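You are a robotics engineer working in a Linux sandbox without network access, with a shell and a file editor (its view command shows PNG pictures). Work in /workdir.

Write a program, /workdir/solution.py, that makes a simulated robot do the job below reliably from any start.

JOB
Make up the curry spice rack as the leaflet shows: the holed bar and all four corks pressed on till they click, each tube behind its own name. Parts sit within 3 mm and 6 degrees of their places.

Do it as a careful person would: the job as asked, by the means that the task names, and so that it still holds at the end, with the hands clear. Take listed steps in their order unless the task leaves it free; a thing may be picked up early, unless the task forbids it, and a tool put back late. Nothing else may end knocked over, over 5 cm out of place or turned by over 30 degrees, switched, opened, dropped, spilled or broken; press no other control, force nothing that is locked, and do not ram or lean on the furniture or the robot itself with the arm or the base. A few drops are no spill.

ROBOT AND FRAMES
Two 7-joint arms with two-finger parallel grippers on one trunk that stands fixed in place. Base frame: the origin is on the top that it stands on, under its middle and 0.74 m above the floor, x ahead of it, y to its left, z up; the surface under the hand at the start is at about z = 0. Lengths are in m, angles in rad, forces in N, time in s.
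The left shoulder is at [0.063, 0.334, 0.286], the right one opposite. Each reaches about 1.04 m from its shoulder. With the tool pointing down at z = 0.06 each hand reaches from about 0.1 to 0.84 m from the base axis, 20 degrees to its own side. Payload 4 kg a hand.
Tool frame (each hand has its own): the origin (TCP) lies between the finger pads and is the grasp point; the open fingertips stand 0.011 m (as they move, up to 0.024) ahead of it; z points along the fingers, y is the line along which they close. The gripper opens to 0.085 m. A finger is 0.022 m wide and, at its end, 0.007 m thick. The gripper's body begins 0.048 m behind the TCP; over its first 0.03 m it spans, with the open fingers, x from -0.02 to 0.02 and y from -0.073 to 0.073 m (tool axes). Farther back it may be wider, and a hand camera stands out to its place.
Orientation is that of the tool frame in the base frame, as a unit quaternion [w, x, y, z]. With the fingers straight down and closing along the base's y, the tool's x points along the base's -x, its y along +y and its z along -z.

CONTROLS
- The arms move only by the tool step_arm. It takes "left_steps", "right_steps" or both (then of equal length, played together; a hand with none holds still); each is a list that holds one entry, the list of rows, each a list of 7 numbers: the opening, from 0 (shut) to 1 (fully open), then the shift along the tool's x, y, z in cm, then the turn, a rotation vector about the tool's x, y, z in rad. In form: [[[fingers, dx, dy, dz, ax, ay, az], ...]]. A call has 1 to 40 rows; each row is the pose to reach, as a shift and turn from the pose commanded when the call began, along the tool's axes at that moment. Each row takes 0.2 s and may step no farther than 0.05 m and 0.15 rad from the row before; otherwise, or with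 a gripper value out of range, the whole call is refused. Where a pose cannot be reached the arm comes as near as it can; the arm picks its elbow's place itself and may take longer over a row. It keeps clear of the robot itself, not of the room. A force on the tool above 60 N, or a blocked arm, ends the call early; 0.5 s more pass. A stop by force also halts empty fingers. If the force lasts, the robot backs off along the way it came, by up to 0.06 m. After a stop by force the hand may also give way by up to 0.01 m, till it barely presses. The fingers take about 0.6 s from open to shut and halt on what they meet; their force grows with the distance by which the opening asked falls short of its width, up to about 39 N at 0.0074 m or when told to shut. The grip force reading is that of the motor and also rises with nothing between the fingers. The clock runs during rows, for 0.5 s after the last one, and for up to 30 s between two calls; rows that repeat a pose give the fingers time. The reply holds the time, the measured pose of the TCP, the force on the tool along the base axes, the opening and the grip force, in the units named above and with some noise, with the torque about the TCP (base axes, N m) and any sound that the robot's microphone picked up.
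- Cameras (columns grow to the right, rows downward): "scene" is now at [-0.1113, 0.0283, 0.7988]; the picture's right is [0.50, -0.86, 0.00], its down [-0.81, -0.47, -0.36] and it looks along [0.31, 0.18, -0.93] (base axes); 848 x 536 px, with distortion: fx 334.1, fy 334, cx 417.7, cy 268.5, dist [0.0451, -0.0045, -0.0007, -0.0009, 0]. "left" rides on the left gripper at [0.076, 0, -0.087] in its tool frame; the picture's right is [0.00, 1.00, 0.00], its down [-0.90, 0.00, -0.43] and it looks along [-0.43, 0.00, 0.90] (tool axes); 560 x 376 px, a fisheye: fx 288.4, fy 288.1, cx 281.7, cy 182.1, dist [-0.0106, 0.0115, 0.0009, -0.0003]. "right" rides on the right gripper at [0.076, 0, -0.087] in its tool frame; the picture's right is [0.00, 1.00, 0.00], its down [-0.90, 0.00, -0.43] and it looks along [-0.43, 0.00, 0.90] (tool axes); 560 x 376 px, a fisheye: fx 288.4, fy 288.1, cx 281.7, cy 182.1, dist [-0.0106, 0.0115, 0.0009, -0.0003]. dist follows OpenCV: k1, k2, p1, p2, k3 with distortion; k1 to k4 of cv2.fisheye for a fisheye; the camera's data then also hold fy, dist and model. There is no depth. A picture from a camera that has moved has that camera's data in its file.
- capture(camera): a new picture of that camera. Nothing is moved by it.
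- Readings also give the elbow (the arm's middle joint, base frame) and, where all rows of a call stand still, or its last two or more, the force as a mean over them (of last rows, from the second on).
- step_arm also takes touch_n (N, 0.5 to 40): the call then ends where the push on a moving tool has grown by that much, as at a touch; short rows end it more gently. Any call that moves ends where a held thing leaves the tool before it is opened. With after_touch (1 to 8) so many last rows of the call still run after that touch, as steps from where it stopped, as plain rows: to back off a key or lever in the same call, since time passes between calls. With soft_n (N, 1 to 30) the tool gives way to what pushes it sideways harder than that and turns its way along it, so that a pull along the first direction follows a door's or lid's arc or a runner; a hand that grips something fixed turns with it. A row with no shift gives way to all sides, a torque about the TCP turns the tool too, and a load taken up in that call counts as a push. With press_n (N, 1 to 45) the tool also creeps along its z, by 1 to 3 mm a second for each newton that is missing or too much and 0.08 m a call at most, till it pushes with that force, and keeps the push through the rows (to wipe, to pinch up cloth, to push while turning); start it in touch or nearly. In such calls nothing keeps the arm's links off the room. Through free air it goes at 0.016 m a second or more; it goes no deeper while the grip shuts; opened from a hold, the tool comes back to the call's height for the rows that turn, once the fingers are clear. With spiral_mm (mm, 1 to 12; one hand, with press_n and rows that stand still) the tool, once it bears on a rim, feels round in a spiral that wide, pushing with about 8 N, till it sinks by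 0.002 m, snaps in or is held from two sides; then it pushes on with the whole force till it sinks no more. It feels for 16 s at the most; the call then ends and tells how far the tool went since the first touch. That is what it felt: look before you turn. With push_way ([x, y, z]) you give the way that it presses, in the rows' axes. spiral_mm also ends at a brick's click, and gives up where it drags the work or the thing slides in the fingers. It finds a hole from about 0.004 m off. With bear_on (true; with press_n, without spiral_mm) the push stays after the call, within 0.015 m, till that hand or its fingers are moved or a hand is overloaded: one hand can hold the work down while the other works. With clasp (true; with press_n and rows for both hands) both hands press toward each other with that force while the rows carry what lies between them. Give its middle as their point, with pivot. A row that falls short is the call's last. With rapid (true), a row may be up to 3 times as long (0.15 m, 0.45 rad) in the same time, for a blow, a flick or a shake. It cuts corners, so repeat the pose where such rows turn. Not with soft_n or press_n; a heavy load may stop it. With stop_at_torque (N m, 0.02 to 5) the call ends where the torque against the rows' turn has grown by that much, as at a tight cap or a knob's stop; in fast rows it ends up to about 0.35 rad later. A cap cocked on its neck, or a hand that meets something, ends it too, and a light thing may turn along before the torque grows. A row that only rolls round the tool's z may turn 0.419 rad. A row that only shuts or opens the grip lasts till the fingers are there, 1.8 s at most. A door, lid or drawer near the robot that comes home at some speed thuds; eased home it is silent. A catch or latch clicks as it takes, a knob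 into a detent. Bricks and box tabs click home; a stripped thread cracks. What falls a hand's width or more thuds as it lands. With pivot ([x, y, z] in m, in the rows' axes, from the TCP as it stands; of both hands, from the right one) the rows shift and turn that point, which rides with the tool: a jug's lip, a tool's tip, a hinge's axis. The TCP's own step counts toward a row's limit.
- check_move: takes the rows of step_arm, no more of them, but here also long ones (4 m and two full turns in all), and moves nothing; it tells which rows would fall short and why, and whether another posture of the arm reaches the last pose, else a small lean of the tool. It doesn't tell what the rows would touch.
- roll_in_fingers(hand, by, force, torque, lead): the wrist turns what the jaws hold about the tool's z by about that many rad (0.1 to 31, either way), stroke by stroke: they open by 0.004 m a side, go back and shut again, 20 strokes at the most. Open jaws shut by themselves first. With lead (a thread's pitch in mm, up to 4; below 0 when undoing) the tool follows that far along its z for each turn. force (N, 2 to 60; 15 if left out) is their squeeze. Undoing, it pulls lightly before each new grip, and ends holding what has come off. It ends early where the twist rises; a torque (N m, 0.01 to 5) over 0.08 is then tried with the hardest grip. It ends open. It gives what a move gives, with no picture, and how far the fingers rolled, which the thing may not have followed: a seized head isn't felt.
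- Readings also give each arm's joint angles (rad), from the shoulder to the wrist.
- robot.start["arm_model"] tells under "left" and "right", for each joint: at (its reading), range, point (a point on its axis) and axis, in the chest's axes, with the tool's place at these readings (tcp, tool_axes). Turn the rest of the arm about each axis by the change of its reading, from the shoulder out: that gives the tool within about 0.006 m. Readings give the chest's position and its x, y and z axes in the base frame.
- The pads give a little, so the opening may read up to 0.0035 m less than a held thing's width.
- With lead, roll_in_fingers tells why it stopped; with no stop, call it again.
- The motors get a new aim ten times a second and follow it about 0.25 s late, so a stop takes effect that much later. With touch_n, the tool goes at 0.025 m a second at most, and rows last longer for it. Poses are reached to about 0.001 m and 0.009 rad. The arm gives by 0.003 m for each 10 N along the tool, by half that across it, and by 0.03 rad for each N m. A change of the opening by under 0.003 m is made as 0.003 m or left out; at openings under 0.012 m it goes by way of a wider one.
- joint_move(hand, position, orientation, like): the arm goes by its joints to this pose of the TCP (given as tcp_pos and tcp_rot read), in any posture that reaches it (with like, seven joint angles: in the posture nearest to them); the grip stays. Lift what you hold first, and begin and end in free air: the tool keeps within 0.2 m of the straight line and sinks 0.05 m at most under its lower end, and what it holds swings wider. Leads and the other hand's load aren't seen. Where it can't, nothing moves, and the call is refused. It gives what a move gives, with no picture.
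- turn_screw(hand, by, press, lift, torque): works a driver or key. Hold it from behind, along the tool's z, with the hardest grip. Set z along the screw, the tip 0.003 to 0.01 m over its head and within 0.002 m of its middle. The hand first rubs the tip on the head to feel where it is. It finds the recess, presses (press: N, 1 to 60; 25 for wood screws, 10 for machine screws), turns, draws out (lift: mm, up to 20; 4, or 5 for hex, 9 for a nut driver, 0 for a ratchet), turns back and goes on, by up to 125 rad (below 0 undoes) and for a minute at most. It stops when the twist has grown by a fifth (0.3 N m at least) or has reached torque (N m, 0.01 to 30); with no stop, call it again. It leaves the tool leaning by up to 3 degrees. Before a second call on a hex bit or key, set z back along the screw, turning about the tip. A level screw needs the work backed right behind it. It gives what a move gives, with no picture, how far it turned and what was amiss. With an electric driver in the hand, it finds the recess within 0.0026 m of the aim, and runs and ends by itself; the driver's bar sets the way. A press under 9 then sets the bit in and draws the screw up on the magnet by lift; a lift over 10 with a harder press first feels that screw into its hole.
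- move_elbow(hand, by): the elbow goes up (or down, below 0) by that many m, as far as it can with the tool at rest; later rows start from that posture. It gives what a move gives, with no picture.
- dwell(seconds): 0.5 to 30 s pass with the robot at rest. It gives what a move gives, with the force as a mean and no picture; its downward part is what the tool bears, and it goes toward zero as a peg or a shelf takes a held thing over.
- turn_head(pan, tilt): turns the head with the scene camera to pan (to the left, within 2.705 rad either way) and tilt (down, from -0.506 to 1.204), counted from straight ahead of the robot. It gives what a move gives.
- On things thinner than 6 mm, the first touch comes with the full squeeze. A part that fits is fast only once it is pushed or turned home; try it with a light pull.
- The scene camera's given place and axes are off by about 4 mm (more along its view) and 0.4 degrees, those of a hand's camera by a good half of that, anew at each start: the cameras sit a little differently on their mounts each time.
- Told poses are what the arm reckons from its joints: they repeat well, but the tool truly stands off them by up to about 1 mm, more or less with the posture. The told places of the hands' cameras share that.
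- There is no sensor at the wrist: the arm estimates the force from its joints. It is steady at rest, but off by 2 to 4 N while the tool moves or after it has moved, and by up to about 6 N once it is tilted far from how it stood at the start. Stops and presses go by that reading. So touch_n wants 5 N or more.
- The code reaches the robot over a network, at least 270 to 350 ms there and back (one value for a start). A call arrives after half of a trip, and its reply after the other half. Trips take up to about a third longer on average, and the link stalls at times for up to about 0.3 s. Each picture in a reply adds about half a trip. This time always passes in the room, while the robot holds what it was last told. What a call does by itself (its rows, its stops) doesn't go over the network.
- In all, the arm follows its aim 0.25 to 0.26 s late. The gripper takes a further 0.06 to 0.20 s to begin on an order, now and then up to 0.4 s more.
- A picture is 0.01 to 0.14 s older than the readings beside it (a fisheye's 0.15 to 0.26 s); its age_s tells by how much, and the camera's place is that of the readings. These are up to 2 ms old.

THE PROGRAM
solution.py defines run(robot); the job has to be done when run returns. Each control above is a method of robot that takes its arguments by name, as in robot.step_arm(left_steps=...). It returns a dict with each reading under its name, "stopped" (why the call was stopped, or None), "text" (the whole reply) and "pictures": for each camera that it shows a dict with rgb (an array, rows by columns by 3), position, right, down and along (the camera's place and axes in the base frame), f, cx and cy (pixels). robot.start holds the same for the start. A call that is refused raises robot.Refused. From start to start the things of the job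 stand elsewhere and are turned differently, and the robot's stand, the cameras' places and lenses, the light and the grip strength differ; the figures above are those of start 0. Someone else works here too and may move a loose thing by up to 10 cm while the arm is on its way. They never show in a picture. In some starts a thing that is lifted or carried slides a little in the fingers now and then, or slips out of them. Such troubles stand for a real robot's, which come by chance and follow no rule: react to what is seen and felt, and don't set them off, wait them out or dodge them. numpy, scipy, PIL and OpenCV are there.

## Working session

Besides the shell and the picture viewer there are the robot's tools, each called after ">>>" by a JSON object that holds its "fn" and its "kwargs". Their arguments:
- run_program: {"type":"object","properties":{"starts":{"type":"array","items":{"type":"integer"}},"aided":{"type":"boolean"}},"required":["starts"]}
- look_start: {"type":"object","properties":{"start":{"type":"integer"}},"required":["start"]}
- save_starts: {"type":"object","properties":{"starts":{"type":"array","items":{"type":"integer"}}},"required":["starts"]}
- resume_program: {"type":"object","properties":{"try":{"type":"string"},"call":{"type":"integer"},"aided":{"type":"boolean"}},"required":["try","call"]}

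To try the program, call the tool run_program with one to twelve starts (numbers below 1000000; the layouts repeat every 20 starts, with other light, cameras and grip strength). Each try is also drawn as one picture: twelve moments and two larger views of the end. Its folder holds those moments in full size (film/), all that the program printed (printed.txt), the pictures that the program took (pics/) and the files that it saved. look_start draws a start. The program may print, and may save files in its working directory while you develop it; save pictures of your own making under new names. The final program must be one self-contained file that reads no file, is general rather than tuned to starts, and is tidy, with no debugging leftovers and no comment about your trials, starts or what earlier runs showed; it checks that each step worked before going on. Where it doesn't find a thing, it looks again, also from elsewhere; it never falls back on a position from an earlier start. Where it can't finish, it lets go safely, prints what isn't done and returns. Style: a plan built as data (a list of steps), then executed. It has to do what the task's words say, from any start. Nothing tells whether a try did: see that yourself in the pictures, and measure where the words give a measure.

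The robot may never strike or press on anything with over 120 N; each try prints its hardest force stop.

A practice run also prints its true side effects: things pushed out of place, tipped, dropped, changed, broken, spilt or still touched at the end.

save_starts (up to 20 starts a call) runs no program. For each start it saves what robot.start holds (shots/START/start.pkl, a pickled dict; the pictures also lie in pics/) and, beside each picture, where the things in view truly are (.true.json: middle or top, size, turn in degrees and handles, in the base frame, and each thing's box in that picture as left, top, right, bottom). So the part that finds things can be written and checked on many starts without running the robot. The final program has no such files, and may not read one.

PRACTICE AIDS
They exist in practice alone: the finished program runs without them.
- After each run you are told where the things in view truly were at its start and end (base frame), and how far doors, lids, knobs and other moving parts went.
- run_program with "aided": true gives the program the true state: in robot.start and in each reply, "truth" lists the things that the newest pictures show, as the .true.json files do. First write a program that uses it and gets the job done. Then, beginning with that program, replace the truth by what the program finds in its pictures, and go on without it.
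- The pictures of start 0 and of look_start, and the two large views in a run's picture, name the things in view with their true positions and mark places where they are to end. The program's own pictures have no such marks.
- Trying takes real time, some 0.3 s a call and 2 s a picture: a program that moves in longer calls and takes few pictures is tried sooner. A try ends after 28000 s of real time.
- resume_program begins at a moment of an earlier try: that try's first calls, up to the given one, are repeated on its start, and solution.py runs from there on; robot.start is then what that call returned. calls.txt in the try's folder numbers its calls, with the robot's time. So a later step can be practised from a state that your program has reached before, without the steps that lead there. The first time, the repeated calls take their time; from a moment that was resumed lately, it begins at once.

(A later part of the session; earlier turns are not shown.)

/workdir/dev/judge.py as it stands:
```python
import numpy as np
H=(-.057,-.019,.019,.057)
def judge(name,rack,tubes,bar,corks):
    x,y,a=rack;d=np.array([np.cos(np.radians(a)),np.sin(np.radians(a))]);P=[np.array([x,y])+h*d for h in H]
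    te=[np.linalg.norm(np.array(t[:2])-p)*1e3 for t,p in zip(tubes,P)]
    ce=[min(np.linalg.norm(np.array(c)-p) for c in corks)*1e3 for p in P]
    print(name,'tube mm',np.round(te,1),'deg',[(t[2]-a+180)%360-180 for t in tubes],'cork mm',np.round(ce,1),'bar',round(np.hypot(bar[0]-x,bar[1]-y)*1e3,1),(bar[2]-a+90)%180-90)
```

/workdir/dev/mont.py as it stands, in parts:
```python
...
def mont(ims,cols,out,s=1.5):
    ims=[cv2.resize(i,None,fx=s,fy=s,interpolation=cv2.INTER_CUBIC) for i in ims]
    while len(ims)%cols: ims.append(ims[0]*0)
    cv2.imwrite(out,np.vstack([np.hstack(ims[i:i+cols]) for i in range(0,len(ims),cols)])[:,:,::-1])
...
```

```bash
cd /workdir; python3 - <<'E'
import sys; sys.path.append('/workdir/dev')
from judge import judge
def j(n,r,t,b): judge(n,r,t,(*r[:2],b),[x[:2] for x in t])
j(1040,(.106,.157,-80),[(.097,.213,-80),(.103,.175,-81),(.109,.138,-81),(.115,.101,-80)],100)
j(2161,(.253,.053,140),[(.297,.017,140),(.268,.041,140),(.238,.066,140),(.21,.09,140)],140)
j(3282,(.307,.115,-90),[(.307,.172,-90),(.308,.134,-90),(.308,.097,-90),(.308,.059,-90)],-90)
j(4403,(.35,-.025,114),[(.373,-.077,114),(.358,-.042,114),(.343,-.007,113),(.327,.027,114)],-66)
j(5524,(.141,.023,-96),[(.147,.079,-97),(.143,.042,-96),(.139,.004,-96),(.135,-.034,-97)],-96)
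j(6645,(.275,.084,-45),[(.235,.124,-45),(.262,.098,-45),(.288,.07,-45),(.315,.043,-46)],-45)
j(7766,(.259,.024,34),[(.212,-.007,34),(.243,.013,34),(.275,.034,33),(.307,.056,37)],-146)
j(8887,(.221,-.012,-82),[(.214,.044,-82),(.219,.006,-82),(.224,-.031,-81),(.23,-.068,-82)],-82)
j(9908,(.262,.03,-164),[(.317,.046,-164),(.28,.036,-163),(.244,.025,-163),(.208,.014,-162)],-164)
j(10029,(.244,.139,-84),[(.239,.196,-84),(.242,.158,-84),(.247,.12,-85),(.25,.082,-84)],-84)
E
cmp solution.py /tmp/final_v2.py && echo same
```

```text
1040 tube mm [0.9 0.8 0.4 0.9] deg [0, -1, -1, 0] cork mm [0.9 0.8 0.4 0.9] bar 0.0 0
2161 tube mm [0.7 0.5 0.9 0.8] deg [0, 0, 0, 0] cork mm [0.7 0.5 0.9 0.8] bar 0.0 0
3282 tube mm [0.  1.  1.4 1.4] deg [0, 0, 0, 0] cork mm [0.  1.  1.4 1.4] bar 0.0 0
4403 tube mm [0.2 0.4 1.  0.2] deg [0, 0, -1, 0] cork mm [0.2 0.4 1.  0.2] bar 0.0 0
5524 tube mm [0.7 0.1 0.1 0.3] deg [-1, 0, 0, -1] cork mm [0.7 0.1 0.1 0.3] bar 0.0 0
6645 tube mm [0.4 0.7 0.7 0.8] deg [0, 0, 0, -1] cork mm [0.4 0.7 0.7 0.8] bar 0.0 0
7766 tube mm [0.9 0.5 0.7 0.8] deg [0, 0, -1, 3] cork mm [0.9 0.5 0.7 0.8] bar 0.0 0
8887 tube mm [1.  1.  0.4 1.2] deg [0, 0, 1, 0] cork mm [1.  1.  0.4 1.2] bar 0.0 0
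9908 tube mm [0.4 0.8 0.4 0.8] deg [0, 1, 1, 2] cork mm [0.4 0.8 0.4 0.8] bar 0.0 0
10029 tube mm [1.  0.1 1.  0.3] deg [0, 0, -1, 0] cork mm [1.  0.1 1.  0.3] bar 0.0 0
same
```

>>> {"fn": "run_program", "kwargs": {"starts": [11150,22271,33392,44413,55534,66655,77776,88897,99918,123459]}}

```text
start 11150: the program ran to its end; ended at 673 s after 324 calls; force stops 0; side effects: none; picture: runs/025_start11150/film.png
truly, at the start (base frame, m): spice rack middle [0.237, 0.001, 0.04], turned 169.0 degrees; turmeric tube middle [0.238, -0.239, 0.063], turned -123.0 degrees; chilli tube middle [0.294, -0.152, 0.063], turned -123.0 degrees; cumin tube middle [0.21, -0.283, 0.063], turned -123.0 degrees; cardamom tube middle [0.266, -0.195, 0.063], turned -123.0 degrees; holed bar middle [0.317, 0.174, 0.006], turned -86.0 degrees; cork stopper middle [0.408, -0.037, 0.013], turned 112.0 degrees; cork stopper middle [0.253, 0.25, 0.013], turned 17.0 degrees; cork stopper middle [0.174, 0.286, 0.013], turned -178.0 degrees; cork stopper middle [0.181, 0.123, 0.013], turned 80.0 degrees; cumin storage tin middle [0.651, -0.33, 0.06], turned -96.0 degrees; leaflet middle [0.621, -0.028, 0.133], turned -86.0 degrees; cardamom storage tin middle [0.652, -0.45, 0.06], turned -96.0 degrees; filling block middle [0.252, -0.217, 0.015], turned -123.0 degrees; chilli storage tin middle [0.654, 0.43, 0.06], turned -94.0 degrees
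truly, at the end (base frame, m): spice rack middle [0.237, 0.001, 0.04], turned 170.0 degrees; turmeric tube middle [0.293, -0.009, 0.07], turned 170.0 degrees; chilli tube middle [0.256, -0.002, 0.07], turned 170.0 degrees; cumin tube middle [0.218, 0.004, 0.07], turned 169.0 degrees; cardamom tube middle [0.181, 0.011, 0.07], turned 169.0 degrees; holed bar middle [0.237, 0.001, 0.076], turned -10.0 degrees; cork stopper middle [0.293, -0.009, 0.127], turned 101.0 degrees; cork stopper middle [0.218, 0.004, 0.127], turned 21.0 degrees; cork stopper middle [0.181, 0.011, 0.127], turned -25.0 degrees; cork stopper middle [0.256, -0.002, 0.127], turned -142.0 degrees
While trying to put a cork on the cardamom tube: the right hand didn't get through: the arm fell short.
The rack is made up: the bar and the four corks have clicked.

start 22271: the program ran to its end; ended at 654 s after 331 calls; force stops 0; side effects: none; picture: runs/025_start22271/film.png
truly, at the start (base frame, m): spice rack middle [0.284, -0.017, 0.04], turned -102.0 degrees; turmeric tube middle [0.403, -0.29, 0.063], turned -55.0 degrees; chilli tube middle [0.343, -0.205, 0.063], turned -55.0 degrees; cumin tube middle [0.433, -0.332, 0.063], turned -55.0 degrees; cardamom tube middle [0.373, -0.247, 0.063], turned -55.0 degrees; holed bar middle [0.369, 0.21, 0.006], turned 12.0 degrees; cork stopper middle [0.208, 0.238, 0.013], turned 91.0 degrees; cork stopper middle [0.383, -0.077, 0.013], turned -143.0 degrees; cork stopper middle [0.104, 0.154, 0.013], turned -36.0 degrees; cork stopper middle [0.476, 0.033, 0.013], turned 4.0 degrees; filling block middle [0.388, -0.268, 0.015], turned -55.0 degrees; cumin storage tin middle [0.651, -0.38, 0.06], turned -96.0 degrees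; leaflet middle [0.625, -0.017, 0.133], turned -89.0 degrees; chilli storage tin middle [0.654, 0.38, 0.06], turned -94.0 degrees; cardamom storage tin middle [0.652, -0.5, 0.06], turned -96.0 degrees; turmeric storage tin middle [0.663, 0.5, 0.06], turned -85.0 degrees
truly, at the end (base frame, m): spice rack middle [0.284, -0.017, 0.04], turned -102.0 degrees; turmeric tube middle [0.296, 0.039, 0.07], turned -102.0 degrees; chilli tube middle [0.288, 0.002, 0.07], turned -102.0 degrees; cumin tube middle [0.28, -0.035, 0.07], turned -103.0 degrees; cardamom tube middle [0.272, -0.073, 0.07], turned -102.0 degrees; holed bar middle [0.284, -0.017, 0.076], turned -102.0 degrees; cork stopper middle [0.288, 0.002, 0.127], turned 64.0 degrees; cork stopper middle [0.296, 0.039, 0.127], turned -95.0 degrees; cork stopper middle [0.272, -0.073, 0.127], turned -63.0 degrees; cork stopper middle [0.28, -0.035, 0.127], turned 53.0 degrees
The rack is made up: the bar and the four corks have clicked.

start 33392: the program ran to its end; ended at 640 s after 317 calls; force stops 0; side effects: none; picture: runs/025_start33392/film.png
truly, at the start (base frame, m): spice rack middle [0.29, 0.05, 0.04], turned -90.0 degrees; turmeric tube middle [0.419, -0.242, 0.063], turned -117.0 degrees; chilli tube middle [0.466, -0.149, 0.063], turned -117.0 degrees; cumin tube middle [0.396, -0.288, 0.063], turned -117.0 degrees; cardamom tube middle [0.443, -0.195, 0.063], turned -117.0 degrees; holed bar middle [0.377, 0.088, 0.006], turned 91.0 degrees; cork stopper middle [0.459, 0.176, 0.013], turned 116.0 degrees; cork stopper middle [0.211, 0.149, 0.013], turned 91.0 degrees; cork stopper middle [0.462, 0.096, 0.013], turned 43.0 degrees; cork stopper middle [0.322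, 0.186, 0.013], turned 5.0 degrees; filling block middle [0.431, -0.219, 0.015], turned -117.0 degrees; chilli storage tin middle [0.654, 0.43, 0.06], turned -94.0 degrees; leaflet middle [0.643, 0.039, 0.133], turned -89.0 degrees; cumin storage tin middle [0.651, -0.33, 0.06], turned -96.0 degrees; turmeric storage tin middle [0.663, 0.55, 0.06], turned -85.0 degrees; cardamom storage tin middle [0.652, -0.45, 0.06], turned -96.0 degrees
truly, at the end (base frame, m): spice rack middle [0.29, 0.052, 0.04], turned -90.0 degrees; turmeric tube middle [0.29, 0.109, 0.07], turned -90.0 degrees; chilli tube middle [0.291, 0.071, 0.07], turned -90.0 degrees; cumin tube middle [0.29, 0.033, 0.07], turned -90.0 degrees; cardamom tube middle [0.29, -0.005, 0.07], turned -90.0 degrees; holed bar middle [0.29, 0.052, 0.076], turned 90.0 degrees; cork stopper middle [0.291, 0.071, 0.127], turned 86.0 degrees; cork stopper middle [0.29, 0.033, 0.127], turned 45.0 degrees; cork stopper middle [0.29, 0.109, 0.127], turned 28.0 degrees; cork stopper middle [0.29, -0.005, 0.127], turned 19.0 degrees
The rack is made up: the bar and the four corks have clicked.

start 44413: the program ran to its end; ended at 654 s after 325 calls; force stops 0; side effects: none; picture: runs/025_start44413/film.png
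truly, at the start (base frame, m): spice rack middle [0.27, 0.138, 0.04], turned -90.0 degrees; turmeric tube middle [0.378, -0.213, 0.063], turned -88.0 degrees; chilli tube middle [0.374, -0.109, 0.063], turned -88.0 degrees; cumin tube middle [0.38, -0.265, 0.063], turned -88.0 degrees; cardamom tube middle [0.376, -0.161, 0.063], turned -88.0 degrees; holed bar middle [0.41, 0.165, 0.006], turned 118.0 degrees; cork stopper middle [0.415, -0.011, 0.013], turned -109.0 degrees; cork stopper middle [0.391, 0.339, 0.013], turned 96.0 degrees; cork stopper middle [0.161, 0.183, 0.013], turned -173.0 degrees; cork stopper middle [0.22, 0.318, 0.013], turned 91.0 degrees; leaflet middle [0.633, 0.176, 0.133], turned -88.0 degrees; filling block middle [0.377, -0.187, 0.015], turned -88.0 degrees; chilli storage tin middle [0.654, 0.48, 0.06], turned -94.0 degrees; cumin storage tin middle [0.651, -0.28, 0.06], turned -96.0 degrees; cardamom storage tin middle [0.652, -0.4, 0.06], turned -96.0 degrees
truly, at the end (base frame, m): spice rack middle [0.27, 0.138, 0.04], turned -90.0 degrees; turmeric tube middle [0.27, 0.195, 0.07], turned -90.0 degrees; chilli tube middle [0.27, 0.157, 0.07], turned -91.0 degrees; cumin tube middle [0.27, 0.119, 0.07], turned -90.0 degrees; cardamom tube middle [0.269, 0.081, 0.07], turned -90.0 degrees; holed bar middle [0.27, 0.138, 0.076], turned 90.0 degrees; cork stopper middle [0.27, 0.157, 0.127], turned -106.0 degrees; cork stopper middle [0.27, 0.195, 0.127], turned 50.0 degrees; cork stopper middle [0.27, 0.119, 0.127], turned 128.0 degrees; cork stopper middle [0.269, 0.081, 0.127], turned 75.0 degrees
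While trying to put a cork on the chilli tube: things round the cork are no longer as they were.
The rack is made up: the bar and the four corks have clicked.

start 55534: the program ran to its end; ended at 985 s after 430 calls; force stops 0; side effects: none; picture: runs/025_start55534/film.png
truly, at the start (base frame, m): spice rack middle [0.314, 0.035, 0.04], turned -19.0 degrees; turmeric tube middle [0.389, -0.213, 0.063], turned -88.0 degrees; chilli tube middle [0.385, -0.109, 0.063], turned -88.0 degrees; cumin tube middle [0.391, -0.265, 0.063], turned -88.0 degrees; cardamom tube middle [0.387, -0.161, 0.063], turned -88.0 degrees; holed bar middle [0.297, 0.363, 0.006], turned 157.0 degrees; cork stopper middle [0.398, 0.176, 0.013], turned 173.0 degrees; cork stopper middle [0.107, 0.146, 0.013], turned 135.0 degrees; cork stopper middle [0.261, 0.202, 0.013], turned -140.0 degrees; cork stopper middle [0.48, 0.227, 0.013], turned 27.0 degrees; filling block middle [0.388, -0.187, 0.015], turned -88.0 degrees; leaflet middle [0.632, 0.094, 0.133], turned -93.0 degrees; cumin storage tin middle [0.651, -0.28, 0.06], turned -96.0 degrees; chilli storage tin middle [0.654, 0.48, 0.06], turned -94.0 degrees; cardamom storage tin middle [0.652, -0.4, 0.06], turned -96.0 degrees
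truly, at the end (base frame, m): spice rack middle [0.314, 0.035, 0.04], turned -19.0 degrees; turmeric tube middle [0.26, 0.053, 0.07], turned -19.0 degrees; chilli tube middle [0.296, 0.042, 0.07], turned -19.0 degrees; cumin tube middle [0.332, 0.029, 0.07], turned -19.0 degrees; cardamom tube middle [0.369, 0.017, 0.07], turned -18.0 degrees; holed bar middle [0.314, 0.035, 0.076], turned 161.0 degrees; cork stopper middle [0.26, 0.053, 0.127], turned 154.0 degrees; cork stopper middle [0.369, 0.017, 0.127], turned 133.0 degrees; cork stopper middle [0.332, 0.029, 0.127], turned -158.0 degrees; cork stopper middle [0.296, 0.042, 0.127], turned -22.0 degrees
While trying to put a cork on the cardamom tube: the cork slipped out of the fingers.
The rack is made up: the bar and the four corks have clicked.

start 66655: the program ran to its end; ended at 645 s after 313 calls; force stops 0; side effects: none; picture: runs/025_start66655/film.png
truly, at the start (base frame, m): spice rack middle [0.287, 0.129, 0.04], turned -119.0 degrees; turmeric tube middle [0.387, -0.155, 0.063], turned -126.0 degrees; chilli tube middle [0.448, -0.07, 0.063], turned -126.0 degrees; cumin tube middle [0.357, -0.197, 0.063], turned -126.0 degrees; cardamom tube middle [0.418, -0.113, 0.063], turned -126.0 degrees; holed bar middle [0.35, 0.35, 0.006], turned -119.0 degrees; cork stopper middle [0.483, 0.227, 0.013], turned -110.0 degrees; cork stopper middle [0.235, 0.354, 0.013], turned 156.0 degrees; cork stopper middle [0.159, 0.136, 0.013], turned -51.0 degrees; cork stopper middle [0.485, 0.157, 0.013], turned -37.0 degrees; filling block middle [0.403, -0.134, 0.015], turned -126.0 degrees; cumin storage tin middle [0.651, -0.23, 0.06], turned -96.0 degrees; leaflet middle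 [0.639, 0.137, 0.133], turned -89.0 degrees; cardamom storage tin middle [0.652, -0.35, 0.06], turned -96.0 degrees; chilli storage tin middle [0.654, 0.53, 0.06], turned -94.0 degrees
truly, at the end (base frame, m): spice rack middle [0.287, 0.129, 0.04], turned -119.0 degrees; turmeric tube middle [0.314, 0.179, 0.07], turned -119.0 degrees; chilli tube middle [0.296, 0.146, 0.07], turned -119.0 degrees; cumin tube middle [0.277, 0.113, 0.07], turned -119.0 degrees; cardamom tube middle [0.259, 0.079, 0.07], turned -118.0 degrees; holed bar middle [0.287, 0.129, 0.076], turned -119.0 degrees; cork stopper middle [0.296, 0.146, 0.127], turned -139.0 degrees; cork stopper middle [0.259, 0.079, 0.127], turned 141.0 degrees; cork stopper middle [0.277, 0.113, 0.127], turned -79.0 degrees; cork stopper middle [0.314, 0.179, 0.127], turned -51.0 degrees
The rack is made up: the bar and the four corks have clicked.

start 77776: the program ran to its end; ended at 638 s after 316 calls; force stops 0; side effects: none; picture: runs/025_start77776/film.png
truly, at the start (base frame, m): spice rack middle [0.29, -0.05, 0.04], turned -90.0 degrees; turmeric tube middle [0.416, -0.303, 0.063], turned -121.0 degrees; chilli tube middle [0.47, -0.215, 0.063], turned -121.0 degrees; cumin tube middle [0.388, -0.348, 0.063], turned -121.0 degrees; cardamom tube middle [0.443, -0.259, 0.063], turned -121.0 degrees; holed bar middle [0.435, 0.179, 0.006], turned -70.0 degrees; cork stopper middle [0.183, -0.048, 0.013], turned 63.0 degrees; cork stopper middle [0.257, 0.151, 0.013], turned 88.0 degrees; cork stopper middle [0.407, -0.016, 0.013], turned 44.0 degrees; cork stopper middle [0.233, 0.272, 0.013], turned -43.0 degrees; leaflet middle [0.644, -0.134, 0.133], turned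 -89.0 degrees; cumin storage tin middle [0.651, -0.43, 0.06], turned -96.0 degrees; filling block middle [0.429, -0.281, 0.015], turned -121.0 degrees; cardamom storage tin middle [0.652, -0.55, 0.06], turned -96.0 degrees; chilli storage tin middle [0.654, 0.33, 0.06], turned -94.0 degrees
truly, at the end (base frame, m): spice rack middle [0.29, -0.05, 0.04], turned -90.0 degrees; turmeric tube middle [0.29, 0.007, 0.07], turned -89.0 degrees; chilli tube middle [0.291, -0.031, 0.07], turned -89.0 degrees; cumin tube middle [0.291, -0.069, 0.07], turned -90.0 degrees; cardamom tube middle [0.29, -0.106, 0.07], turned -90.0 degrees; holed bar middle [0.29, -0.05, 0.076], turned -90.0 degrees; cork stopper middle [0.291, -0.069, 0.127], turned 107.0 degrees; cork stopper middle [0.29, 0.007, 0.127], turned 74.0 degrees; cork stopper middle [0.291, -0.031, 0.127], turned 29.0 degrees; cork stopper middle [0.29, -0.106, 0.127], turned -73.0 degrees
The rack is made up: the bar and the four corks have clicked.

start 88897: the program ran to its end; ended at 666 s after 317 calls; force stops 0; side effects: none; picture: runs/025_start88897/film.png
truly, at the start (base frame, m): spice rack middle [0.357, -0.031, 0.04], turned -176.0 degrees; turmeric tube middle [0.199, -0.223, 0.063], turned -122.0 degrees; chilli tube middle [0.254, -0.135, 0.063], turned -122.0 degrees; cumin tube middle [0.171, -0.267, 0.063], turned -122.0 degrees; cardamom tube middle [0.227, -0.179, 0.063], turned -122.0 degrees; holed bar middle [0.427, 0.23, 0.006], turned -95.0 degrees; cork stopper middle [0.346, 0.141, 0.013], turned 75.0 degrees; cork stopper middle [0.4, 0.082, 0.013], turned -96.0 degrees; cork stopper middle [0.14, 0.165, 0.013], turned 69.0 degrees; cork stopper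 middle [0.313, 0.059, 0.013], turned -105.0 degrees; cumin storage tin middle [0.651, -0.33, 0.06], turned -96.0 degrees; leaflet middle [0.619, 0.072, 0.133], turned -90.0 degrees; cardamom storage tin middle [0.652, -0.45, 0.06], turned -96.0 degrees; filling block middle [0.213, -0.201, 0.015], turned -122.0 degrees; chilli storage tin middle [0.654, 0.43, 0.06], turned -94.0 degrees
truly, at the end (base frame, m): spice rack middle [0.357, -0.032, 0.04], turned -176.0 degrees; turmeric tube middle [0.413, -0.028, 0.07], turned -176.0 degrees; chilli tube middle [0.377, -0.03, 0.07], turned -176.0 degrees; cumin tube middle [0.338, -0.034, 0.07], turned -176.0 degrees; cardamom tube middle [0.3, -0.036, 0.07], turned -175.0 degrees; holed bar middle [0.357, -0.032, 0.076], turned 4.0 degrees; cork stopper middle [0.338, -0.034, 0.127], turned 65.0 degrees; cork stopper middle [0.413, -0.028, 0.127], turned -136.0 degrees; cork stopper middle [0.3, -0.036, 0.127], turned 28.0 degrees; cork stopper middle [0.377, -0.03, 0.127], turned -176.0 degrees
The rack is made up: the bar and the four corks have clicked.

start 99918: the program ran to its end; ended at 629 s after 313 calls; force stops 0; side effects: none; picture: runs/025_start99918/film.png
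truly, at the start (base frame, m): spice rack middle [0.224, 0.045, 0.04], turned -157.0 degrees; turmeric tube middle [0.257, -0.224, 0.063], turned -81.0 degrees; chilli tube middle [0.241, -0.121, 0.063], turned -81.0 degrees; cumin tube middle [0.265, -0.276, 0.063], turned -81.0 degrees; cardamom tube middle [0.249, -0.173, 0.063], turned -81.0 degrees; holed bar middle [0.358, 0.262, 0.006], turned -92.0 degrees; cork stopper middle [0.23, 0.213, 0.013], turned -167.0 degrees; cork stopper middle [0.298, 0.296, 0.013], turned -105.0 degrees; cork stopper middle [0.444, -0.007, 0.013], turned -173.0 degrees; cork stopper middle [0.441, 0.185, 0.013], turned 65.0 degrees; leaflet middle [0.619, 0.048, 0.133], turned -91.0 degrees; filling block middle [0.253, -0.199, 0.015], turned -81.0 degrees; chilli storage tin middle [0.654, 0.38, 0.06], turned -94.0 degrees; cumin storage tin middle [0.651, -0.38, 0.06], turned -96.0 degrees
truly, at the end (base frame, m): spice rack middle [0.224, 0.044, 0.04], turned -157.0 degrees; turmeric tube middle [0.277, 0.067, 0.07], turned -157.0 degrees; chilli tube middle [0.241, 0.051, 0.07], turned -157.0 degrees; cumin tube middle [0.206, 0.036, 0.07], turned -156.0 degrees; cardamom tube middle [0.172, 0.021, 0.07], turned -158.0 degrees; holed bar middle [0.224, 0.044, 0.076], turned -157.0 degrees; cork stopper middle [0.206, 0.036, 0.127], turned -173.0 degrees; cork stopper middle [0.172, 0.021, 0.127], turned -112.0 degrees; cork stopper middle [0.277, 0.067, 0.127], turned -149.0 degrees; cork stopper middle [0.241, 0.051, 0.127], turned 29.0 degrees
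The rack is made up: the bar and the four corks have clicked.

start 123459: the program ran to its end; ended at 633 s after 316 calls; force stops 0; side effects: none; picture: runs/025_start123459/film.png
truly, at the start (base frame, m): spice rack middle [0.295, 0.017, 0.04], turned 88.0 degrees; turmeric tube middle [0.446, -0.265, 0.063], turned -79.0 degrees; chilli tube middle [0.427, -0.163, 0.063], turned -79.0 degrees; cumin tube middle [0.456, -0.316, 0.063], turned -79.0 degrees; cardamom tube middle [0.437, -0.214, 0.063], turned -79.0 degrees; holed bar middle [0.303, 0.29, 0.006], turned -116.0 degrees; cork stopper middle [0.216, 0.073, 0.013], turned 27.0 degrees; cork stopper middle [0.45, -0.064, 0.013], turned 144.0 degrees; cork stopper middle [0.432, 0.276, 0.013], turned -142.0 degrees; cork stopper middle [0.45, 0.069, 0.013], turned 68.0 degrees; chilli storage tin middle [0.654, 0.38, 0.06], turned -94.0 degrees; filling block middle [0.442, -0.24, 0.015], turned -79.0 degrees; leaflet middle [0.629, -0.014, 0.133], turned -87.0 degrees; turmeric storage tin middle [0.663, 0.5, 0.06], turned -85.0 degrees; cumin storage tin middle [0.651, -0.38, 0.06], turned -96.0 degrees
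truly, at the end (base frame, m): spice rack middle [0.295, 0.017, 0.04], turned 88.0 degrees; turmeric tube middle [0.293, -0.04, 0.07], turned 89.0 degrees; chilli tube middle [0.294, -0.001, 0.07], turned 88.0 degrees; cumin tube middle [0.297, 0.036, 0.07], turned 90.0 degrees; cardamom tube middle [0.298, 0.075, 0.07], turned 88.0 degrees; holed bar middle [0.295, 0.017, 0.076], turned -92.0 degrees; cork stopper middle [0.298, 0.075, 0.127], turned -49.0 degrees; cork stopper middle [0.294, -0.001, 0.127], turned 172.0 degrees; cork stopper middle [0.297, 0.036, 0.127], turned 170.0 degrees; cork stopper middle [0.293, -0.04, 0.127], turned 36.0 degrees
The rack is made up: the bar and the four corks have clicked.
```

```bash
cd /workdir; python3 - <<'E' | cut -c1-60
import sys; sys.path.append('/workdir/dev')
from judge import judge
def j(n,r,t,b): judge(n,r,t,(*r[:2],b),[x[:2] for x in t])
j(11150,(.237,.001,170),[(.293,-.009,170),(.256,-.002,170),(.218,.004,169),(.181,.011,169)],-10)
j(22271,(.284,-.017,-102),[(.296,.039,-102),(.288,.002,-102),(.28,-.035,-103),(.272,-.073,-102)],-102)
j(33392,(.29,.052,-90),[(.29,.109,-90),(.291,.071,-90),(.29,.033,-90),(.29,-.005,-90)],90)
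j(44413,(.27,.138,-90),[(.27,.195,-90),(.27,.157,-91),(.27,.119,-90),(.269,.081,-90)],90)
j(55534,(.314,.035,-19),[(.26,.053,-19),(.296,.042,-19),(.332,.029,-19),(.369,.017,-18)],161)
j(66655,(.287,.129,-119),[(.314,.179,-119),(.296,.146,-119),(.277,.113,-119),(.259,.079,-118)],-119)
j(77776,(.29,-.05,-90),[(.29,.007,-89),(.291,-.031,-89),(.291,-.069,-90),(.29,-.106,-90)],-90)
j(88897,(.357,-.032,-176),[(.413,-.028,-176),(.377,-.03,-176),(.338,-.034,-176),(.3,-.036,-175)],4)
j(99918,(.224,.044,-157),[(.277,.067,-157),(.241,.051,-157),(.206,.036,-156),(.172,.021,-158)],-157)
j(123459,(.295,.017,88),[(.293,-.04,89),(.294,-.001,88),(.297,.036,90),(.298,.075,88)],-92)
E
sed -n 280,300p runs/025_start11150/calls.txt | tr '\n' ';'; echo; ls runs/025_start55534/pics | grep scene.png | tail -9 | tr '\n' ' '
python3 - <<'E'
import sys,glob; sys.path.append('/workdir/dev')
from mont import *
f=sorted(glob.glob('/workdir/runs/025_start55534/pics/*scene.png'))
print(len(f))
k=[i for i,x in enumerate(f)][13:]
ims=[cv2.resize(cv2.imread(f[i])[150:350,270:570,::-1],(450,300)) for i in (k[0],k[1],k[-1])]
g=sorted(glob.glob('/workdir/runs/025_start55534/film/*.png'))[-1];im=cv2.imread(g)[...,::-1];im=cv2.resize(im,(848,536))
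ims.append(cv2.resize(im[150:350,270:570],(450,300)))
mont([np.ascontiguousarray(i) for i in ims],2,'/tmp/m.png',1)
E
```

```text
11150 tube mm [0.2 0.4 0.4 0.2] deg [0, 0, -1, -1] cork mm [
22271 tube mm [0.3 0.4 0.6 0.3] deg [0, 0, -1, 0] cork mm [0
33392 tube mm [0. 1. 0. 0.] deg [0, 0, 0, 0] cork mm [0. 1. 
44413 tube mm [0. 0. 0. 1.] deg [0, -1, 0, 0] cork mm [0. 0.
55534 tube mm [0.6 0.8 0.2 1.2] deg [0, 0, 0, 1] cork mm [0.
66655 tube mm [0.7 0.4 1.  0.4] deg [0, 0, 0, 1] cork mm [0.
77776 tube mm [0. 1. 1. 1.] deg [1, 1, 0, 0] cork mm [0. 1. 
88897 tube mm [0.9 1.2 0.7 0.1] deg [0, 0, 0, 1] cork mm [0.
99918 tube mm [0.9 0.6 0.8 0.9] deg [0, 0, 1, -1] cork mm [0
123459 tube mm [0.  1.  1.3 1.4] deg [1, 0, 2, 0] cork mm [0
280 570.9 s check_move;281 578.3 s step_arm;282 578.7 s capture;283 580.2 s check_move;284 589.5 s step_arm;285 591.8 s step_arm;286 592.1 s capture;287 593.3 s step_arm;288 593.7 s check_move;289 602.5 s step_arm;290 604.9 s step_arm;291 605.3 s capture;292 606.9 s check_move;293 607.4 s check_move;294 616.5 s step_arm;295 618.8 s step_arm;296 619.2 s capture;297 621.2 s step_arm;298 621.5 s capture;299 622.8 s step_arm;300 625.9 s step_arm;
187_scene.png 217_scene.png 250_scene.png 283_scene.png 318_scene.png 335_scene.png 373_scene.png 404_scene.png 433_scene.png 18
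```

View /tmp/m.png

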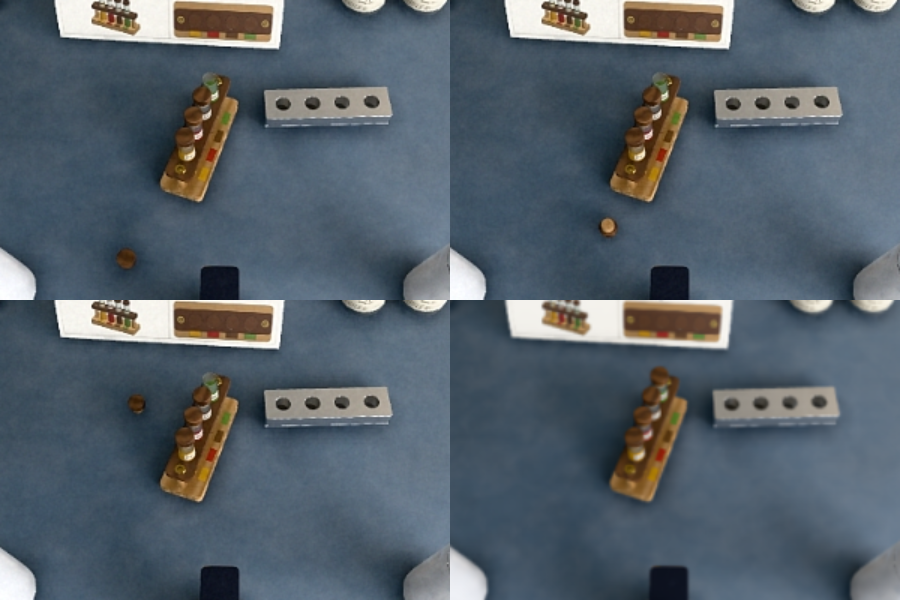

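```bash
cd /workdir; cmp solution.py runs/025_start123459/solution.py && echo "identical to the validated file"; grep -nE "^(import|from) " solution.py; grep -niE "DEV|Spy|truth|open\(|pickle|sleep|trial|earlier run|layout|TODO|debug" solution.py; tail -52 solution.py
```

```text
identical to the validated file
6:import itertools
7:from collections import namedtuple
8:from functools import lru_cache
10:import cv2
11:import numpy as np
12:from scipy.optimize import least_squares
13:from scipy.spatial.transform import Rotation
    def stand_clear(self):
        self.rig.park_all()

    # ---- carrying the plan out

    def free_hands(self):
        for hand in self.rig.hands:
            if hand.load:
                self.set_down(hand)

    def attempt(self, step):
        """Does a step, and begins it again after a setback. Gives the last setback, or None."""
        for _ in range(TRIES if step.vital else 2):
            try:
                self.free_hands()
                step.action(self, *step.details)
                return None
            except (Setback, self.rig.robot.Refused) as setback:
                print(f"While trying to {step.words}: {setback}.")
                reason = setback
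        return reason


# The steps after a vital one depend on it.
Step = namedtuple("Step", "words action details vital", defaults=((), True))
PLAN = [
    Step("find the things", Job.get_ready),
    *[Step(f"calibrate the {camera} camera", Job.calibrate, (camera,))
      for camera in ("left", "right", "scene")],
    Step("put the bar on the posts", Job.fit, ("bar",)),
    Step("press the bar on", Job.press, ("bar",)),
    *[step for spice in SPICES for step in (
        Step(f"put the {spice} tube behind its name", Job.fit, ("tube", spice)),
        Step(f"turn the {spice} label to the front", Job.face_label, (spice,), vital=False))],
    *[step for spice in SPICES for step in (
        Step(f"put a cork on the {spice} tube", Job.fit, ("cork", spice)),
        Step(f"press the {spice} tube's cork on", Job.press, ("cork", spice)))],
    Step("take the hands clear", Job.stand_clear)]


def run(robot):
    job = Job(robot)
    for number, step in enumerate(PLAN):
        setback = job.attempt(step)
        if setback:
            print(f"Could not {step.words}: {setback}.")
        if setback and step.vital:
            job.attempt(PLAN[-1])
            print("Not done:", "; ".join(left.words for left in PLAN[number:-1]))
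            break
    else:
        print("The rack is made up: the bar and the four corks have clicked.")
```

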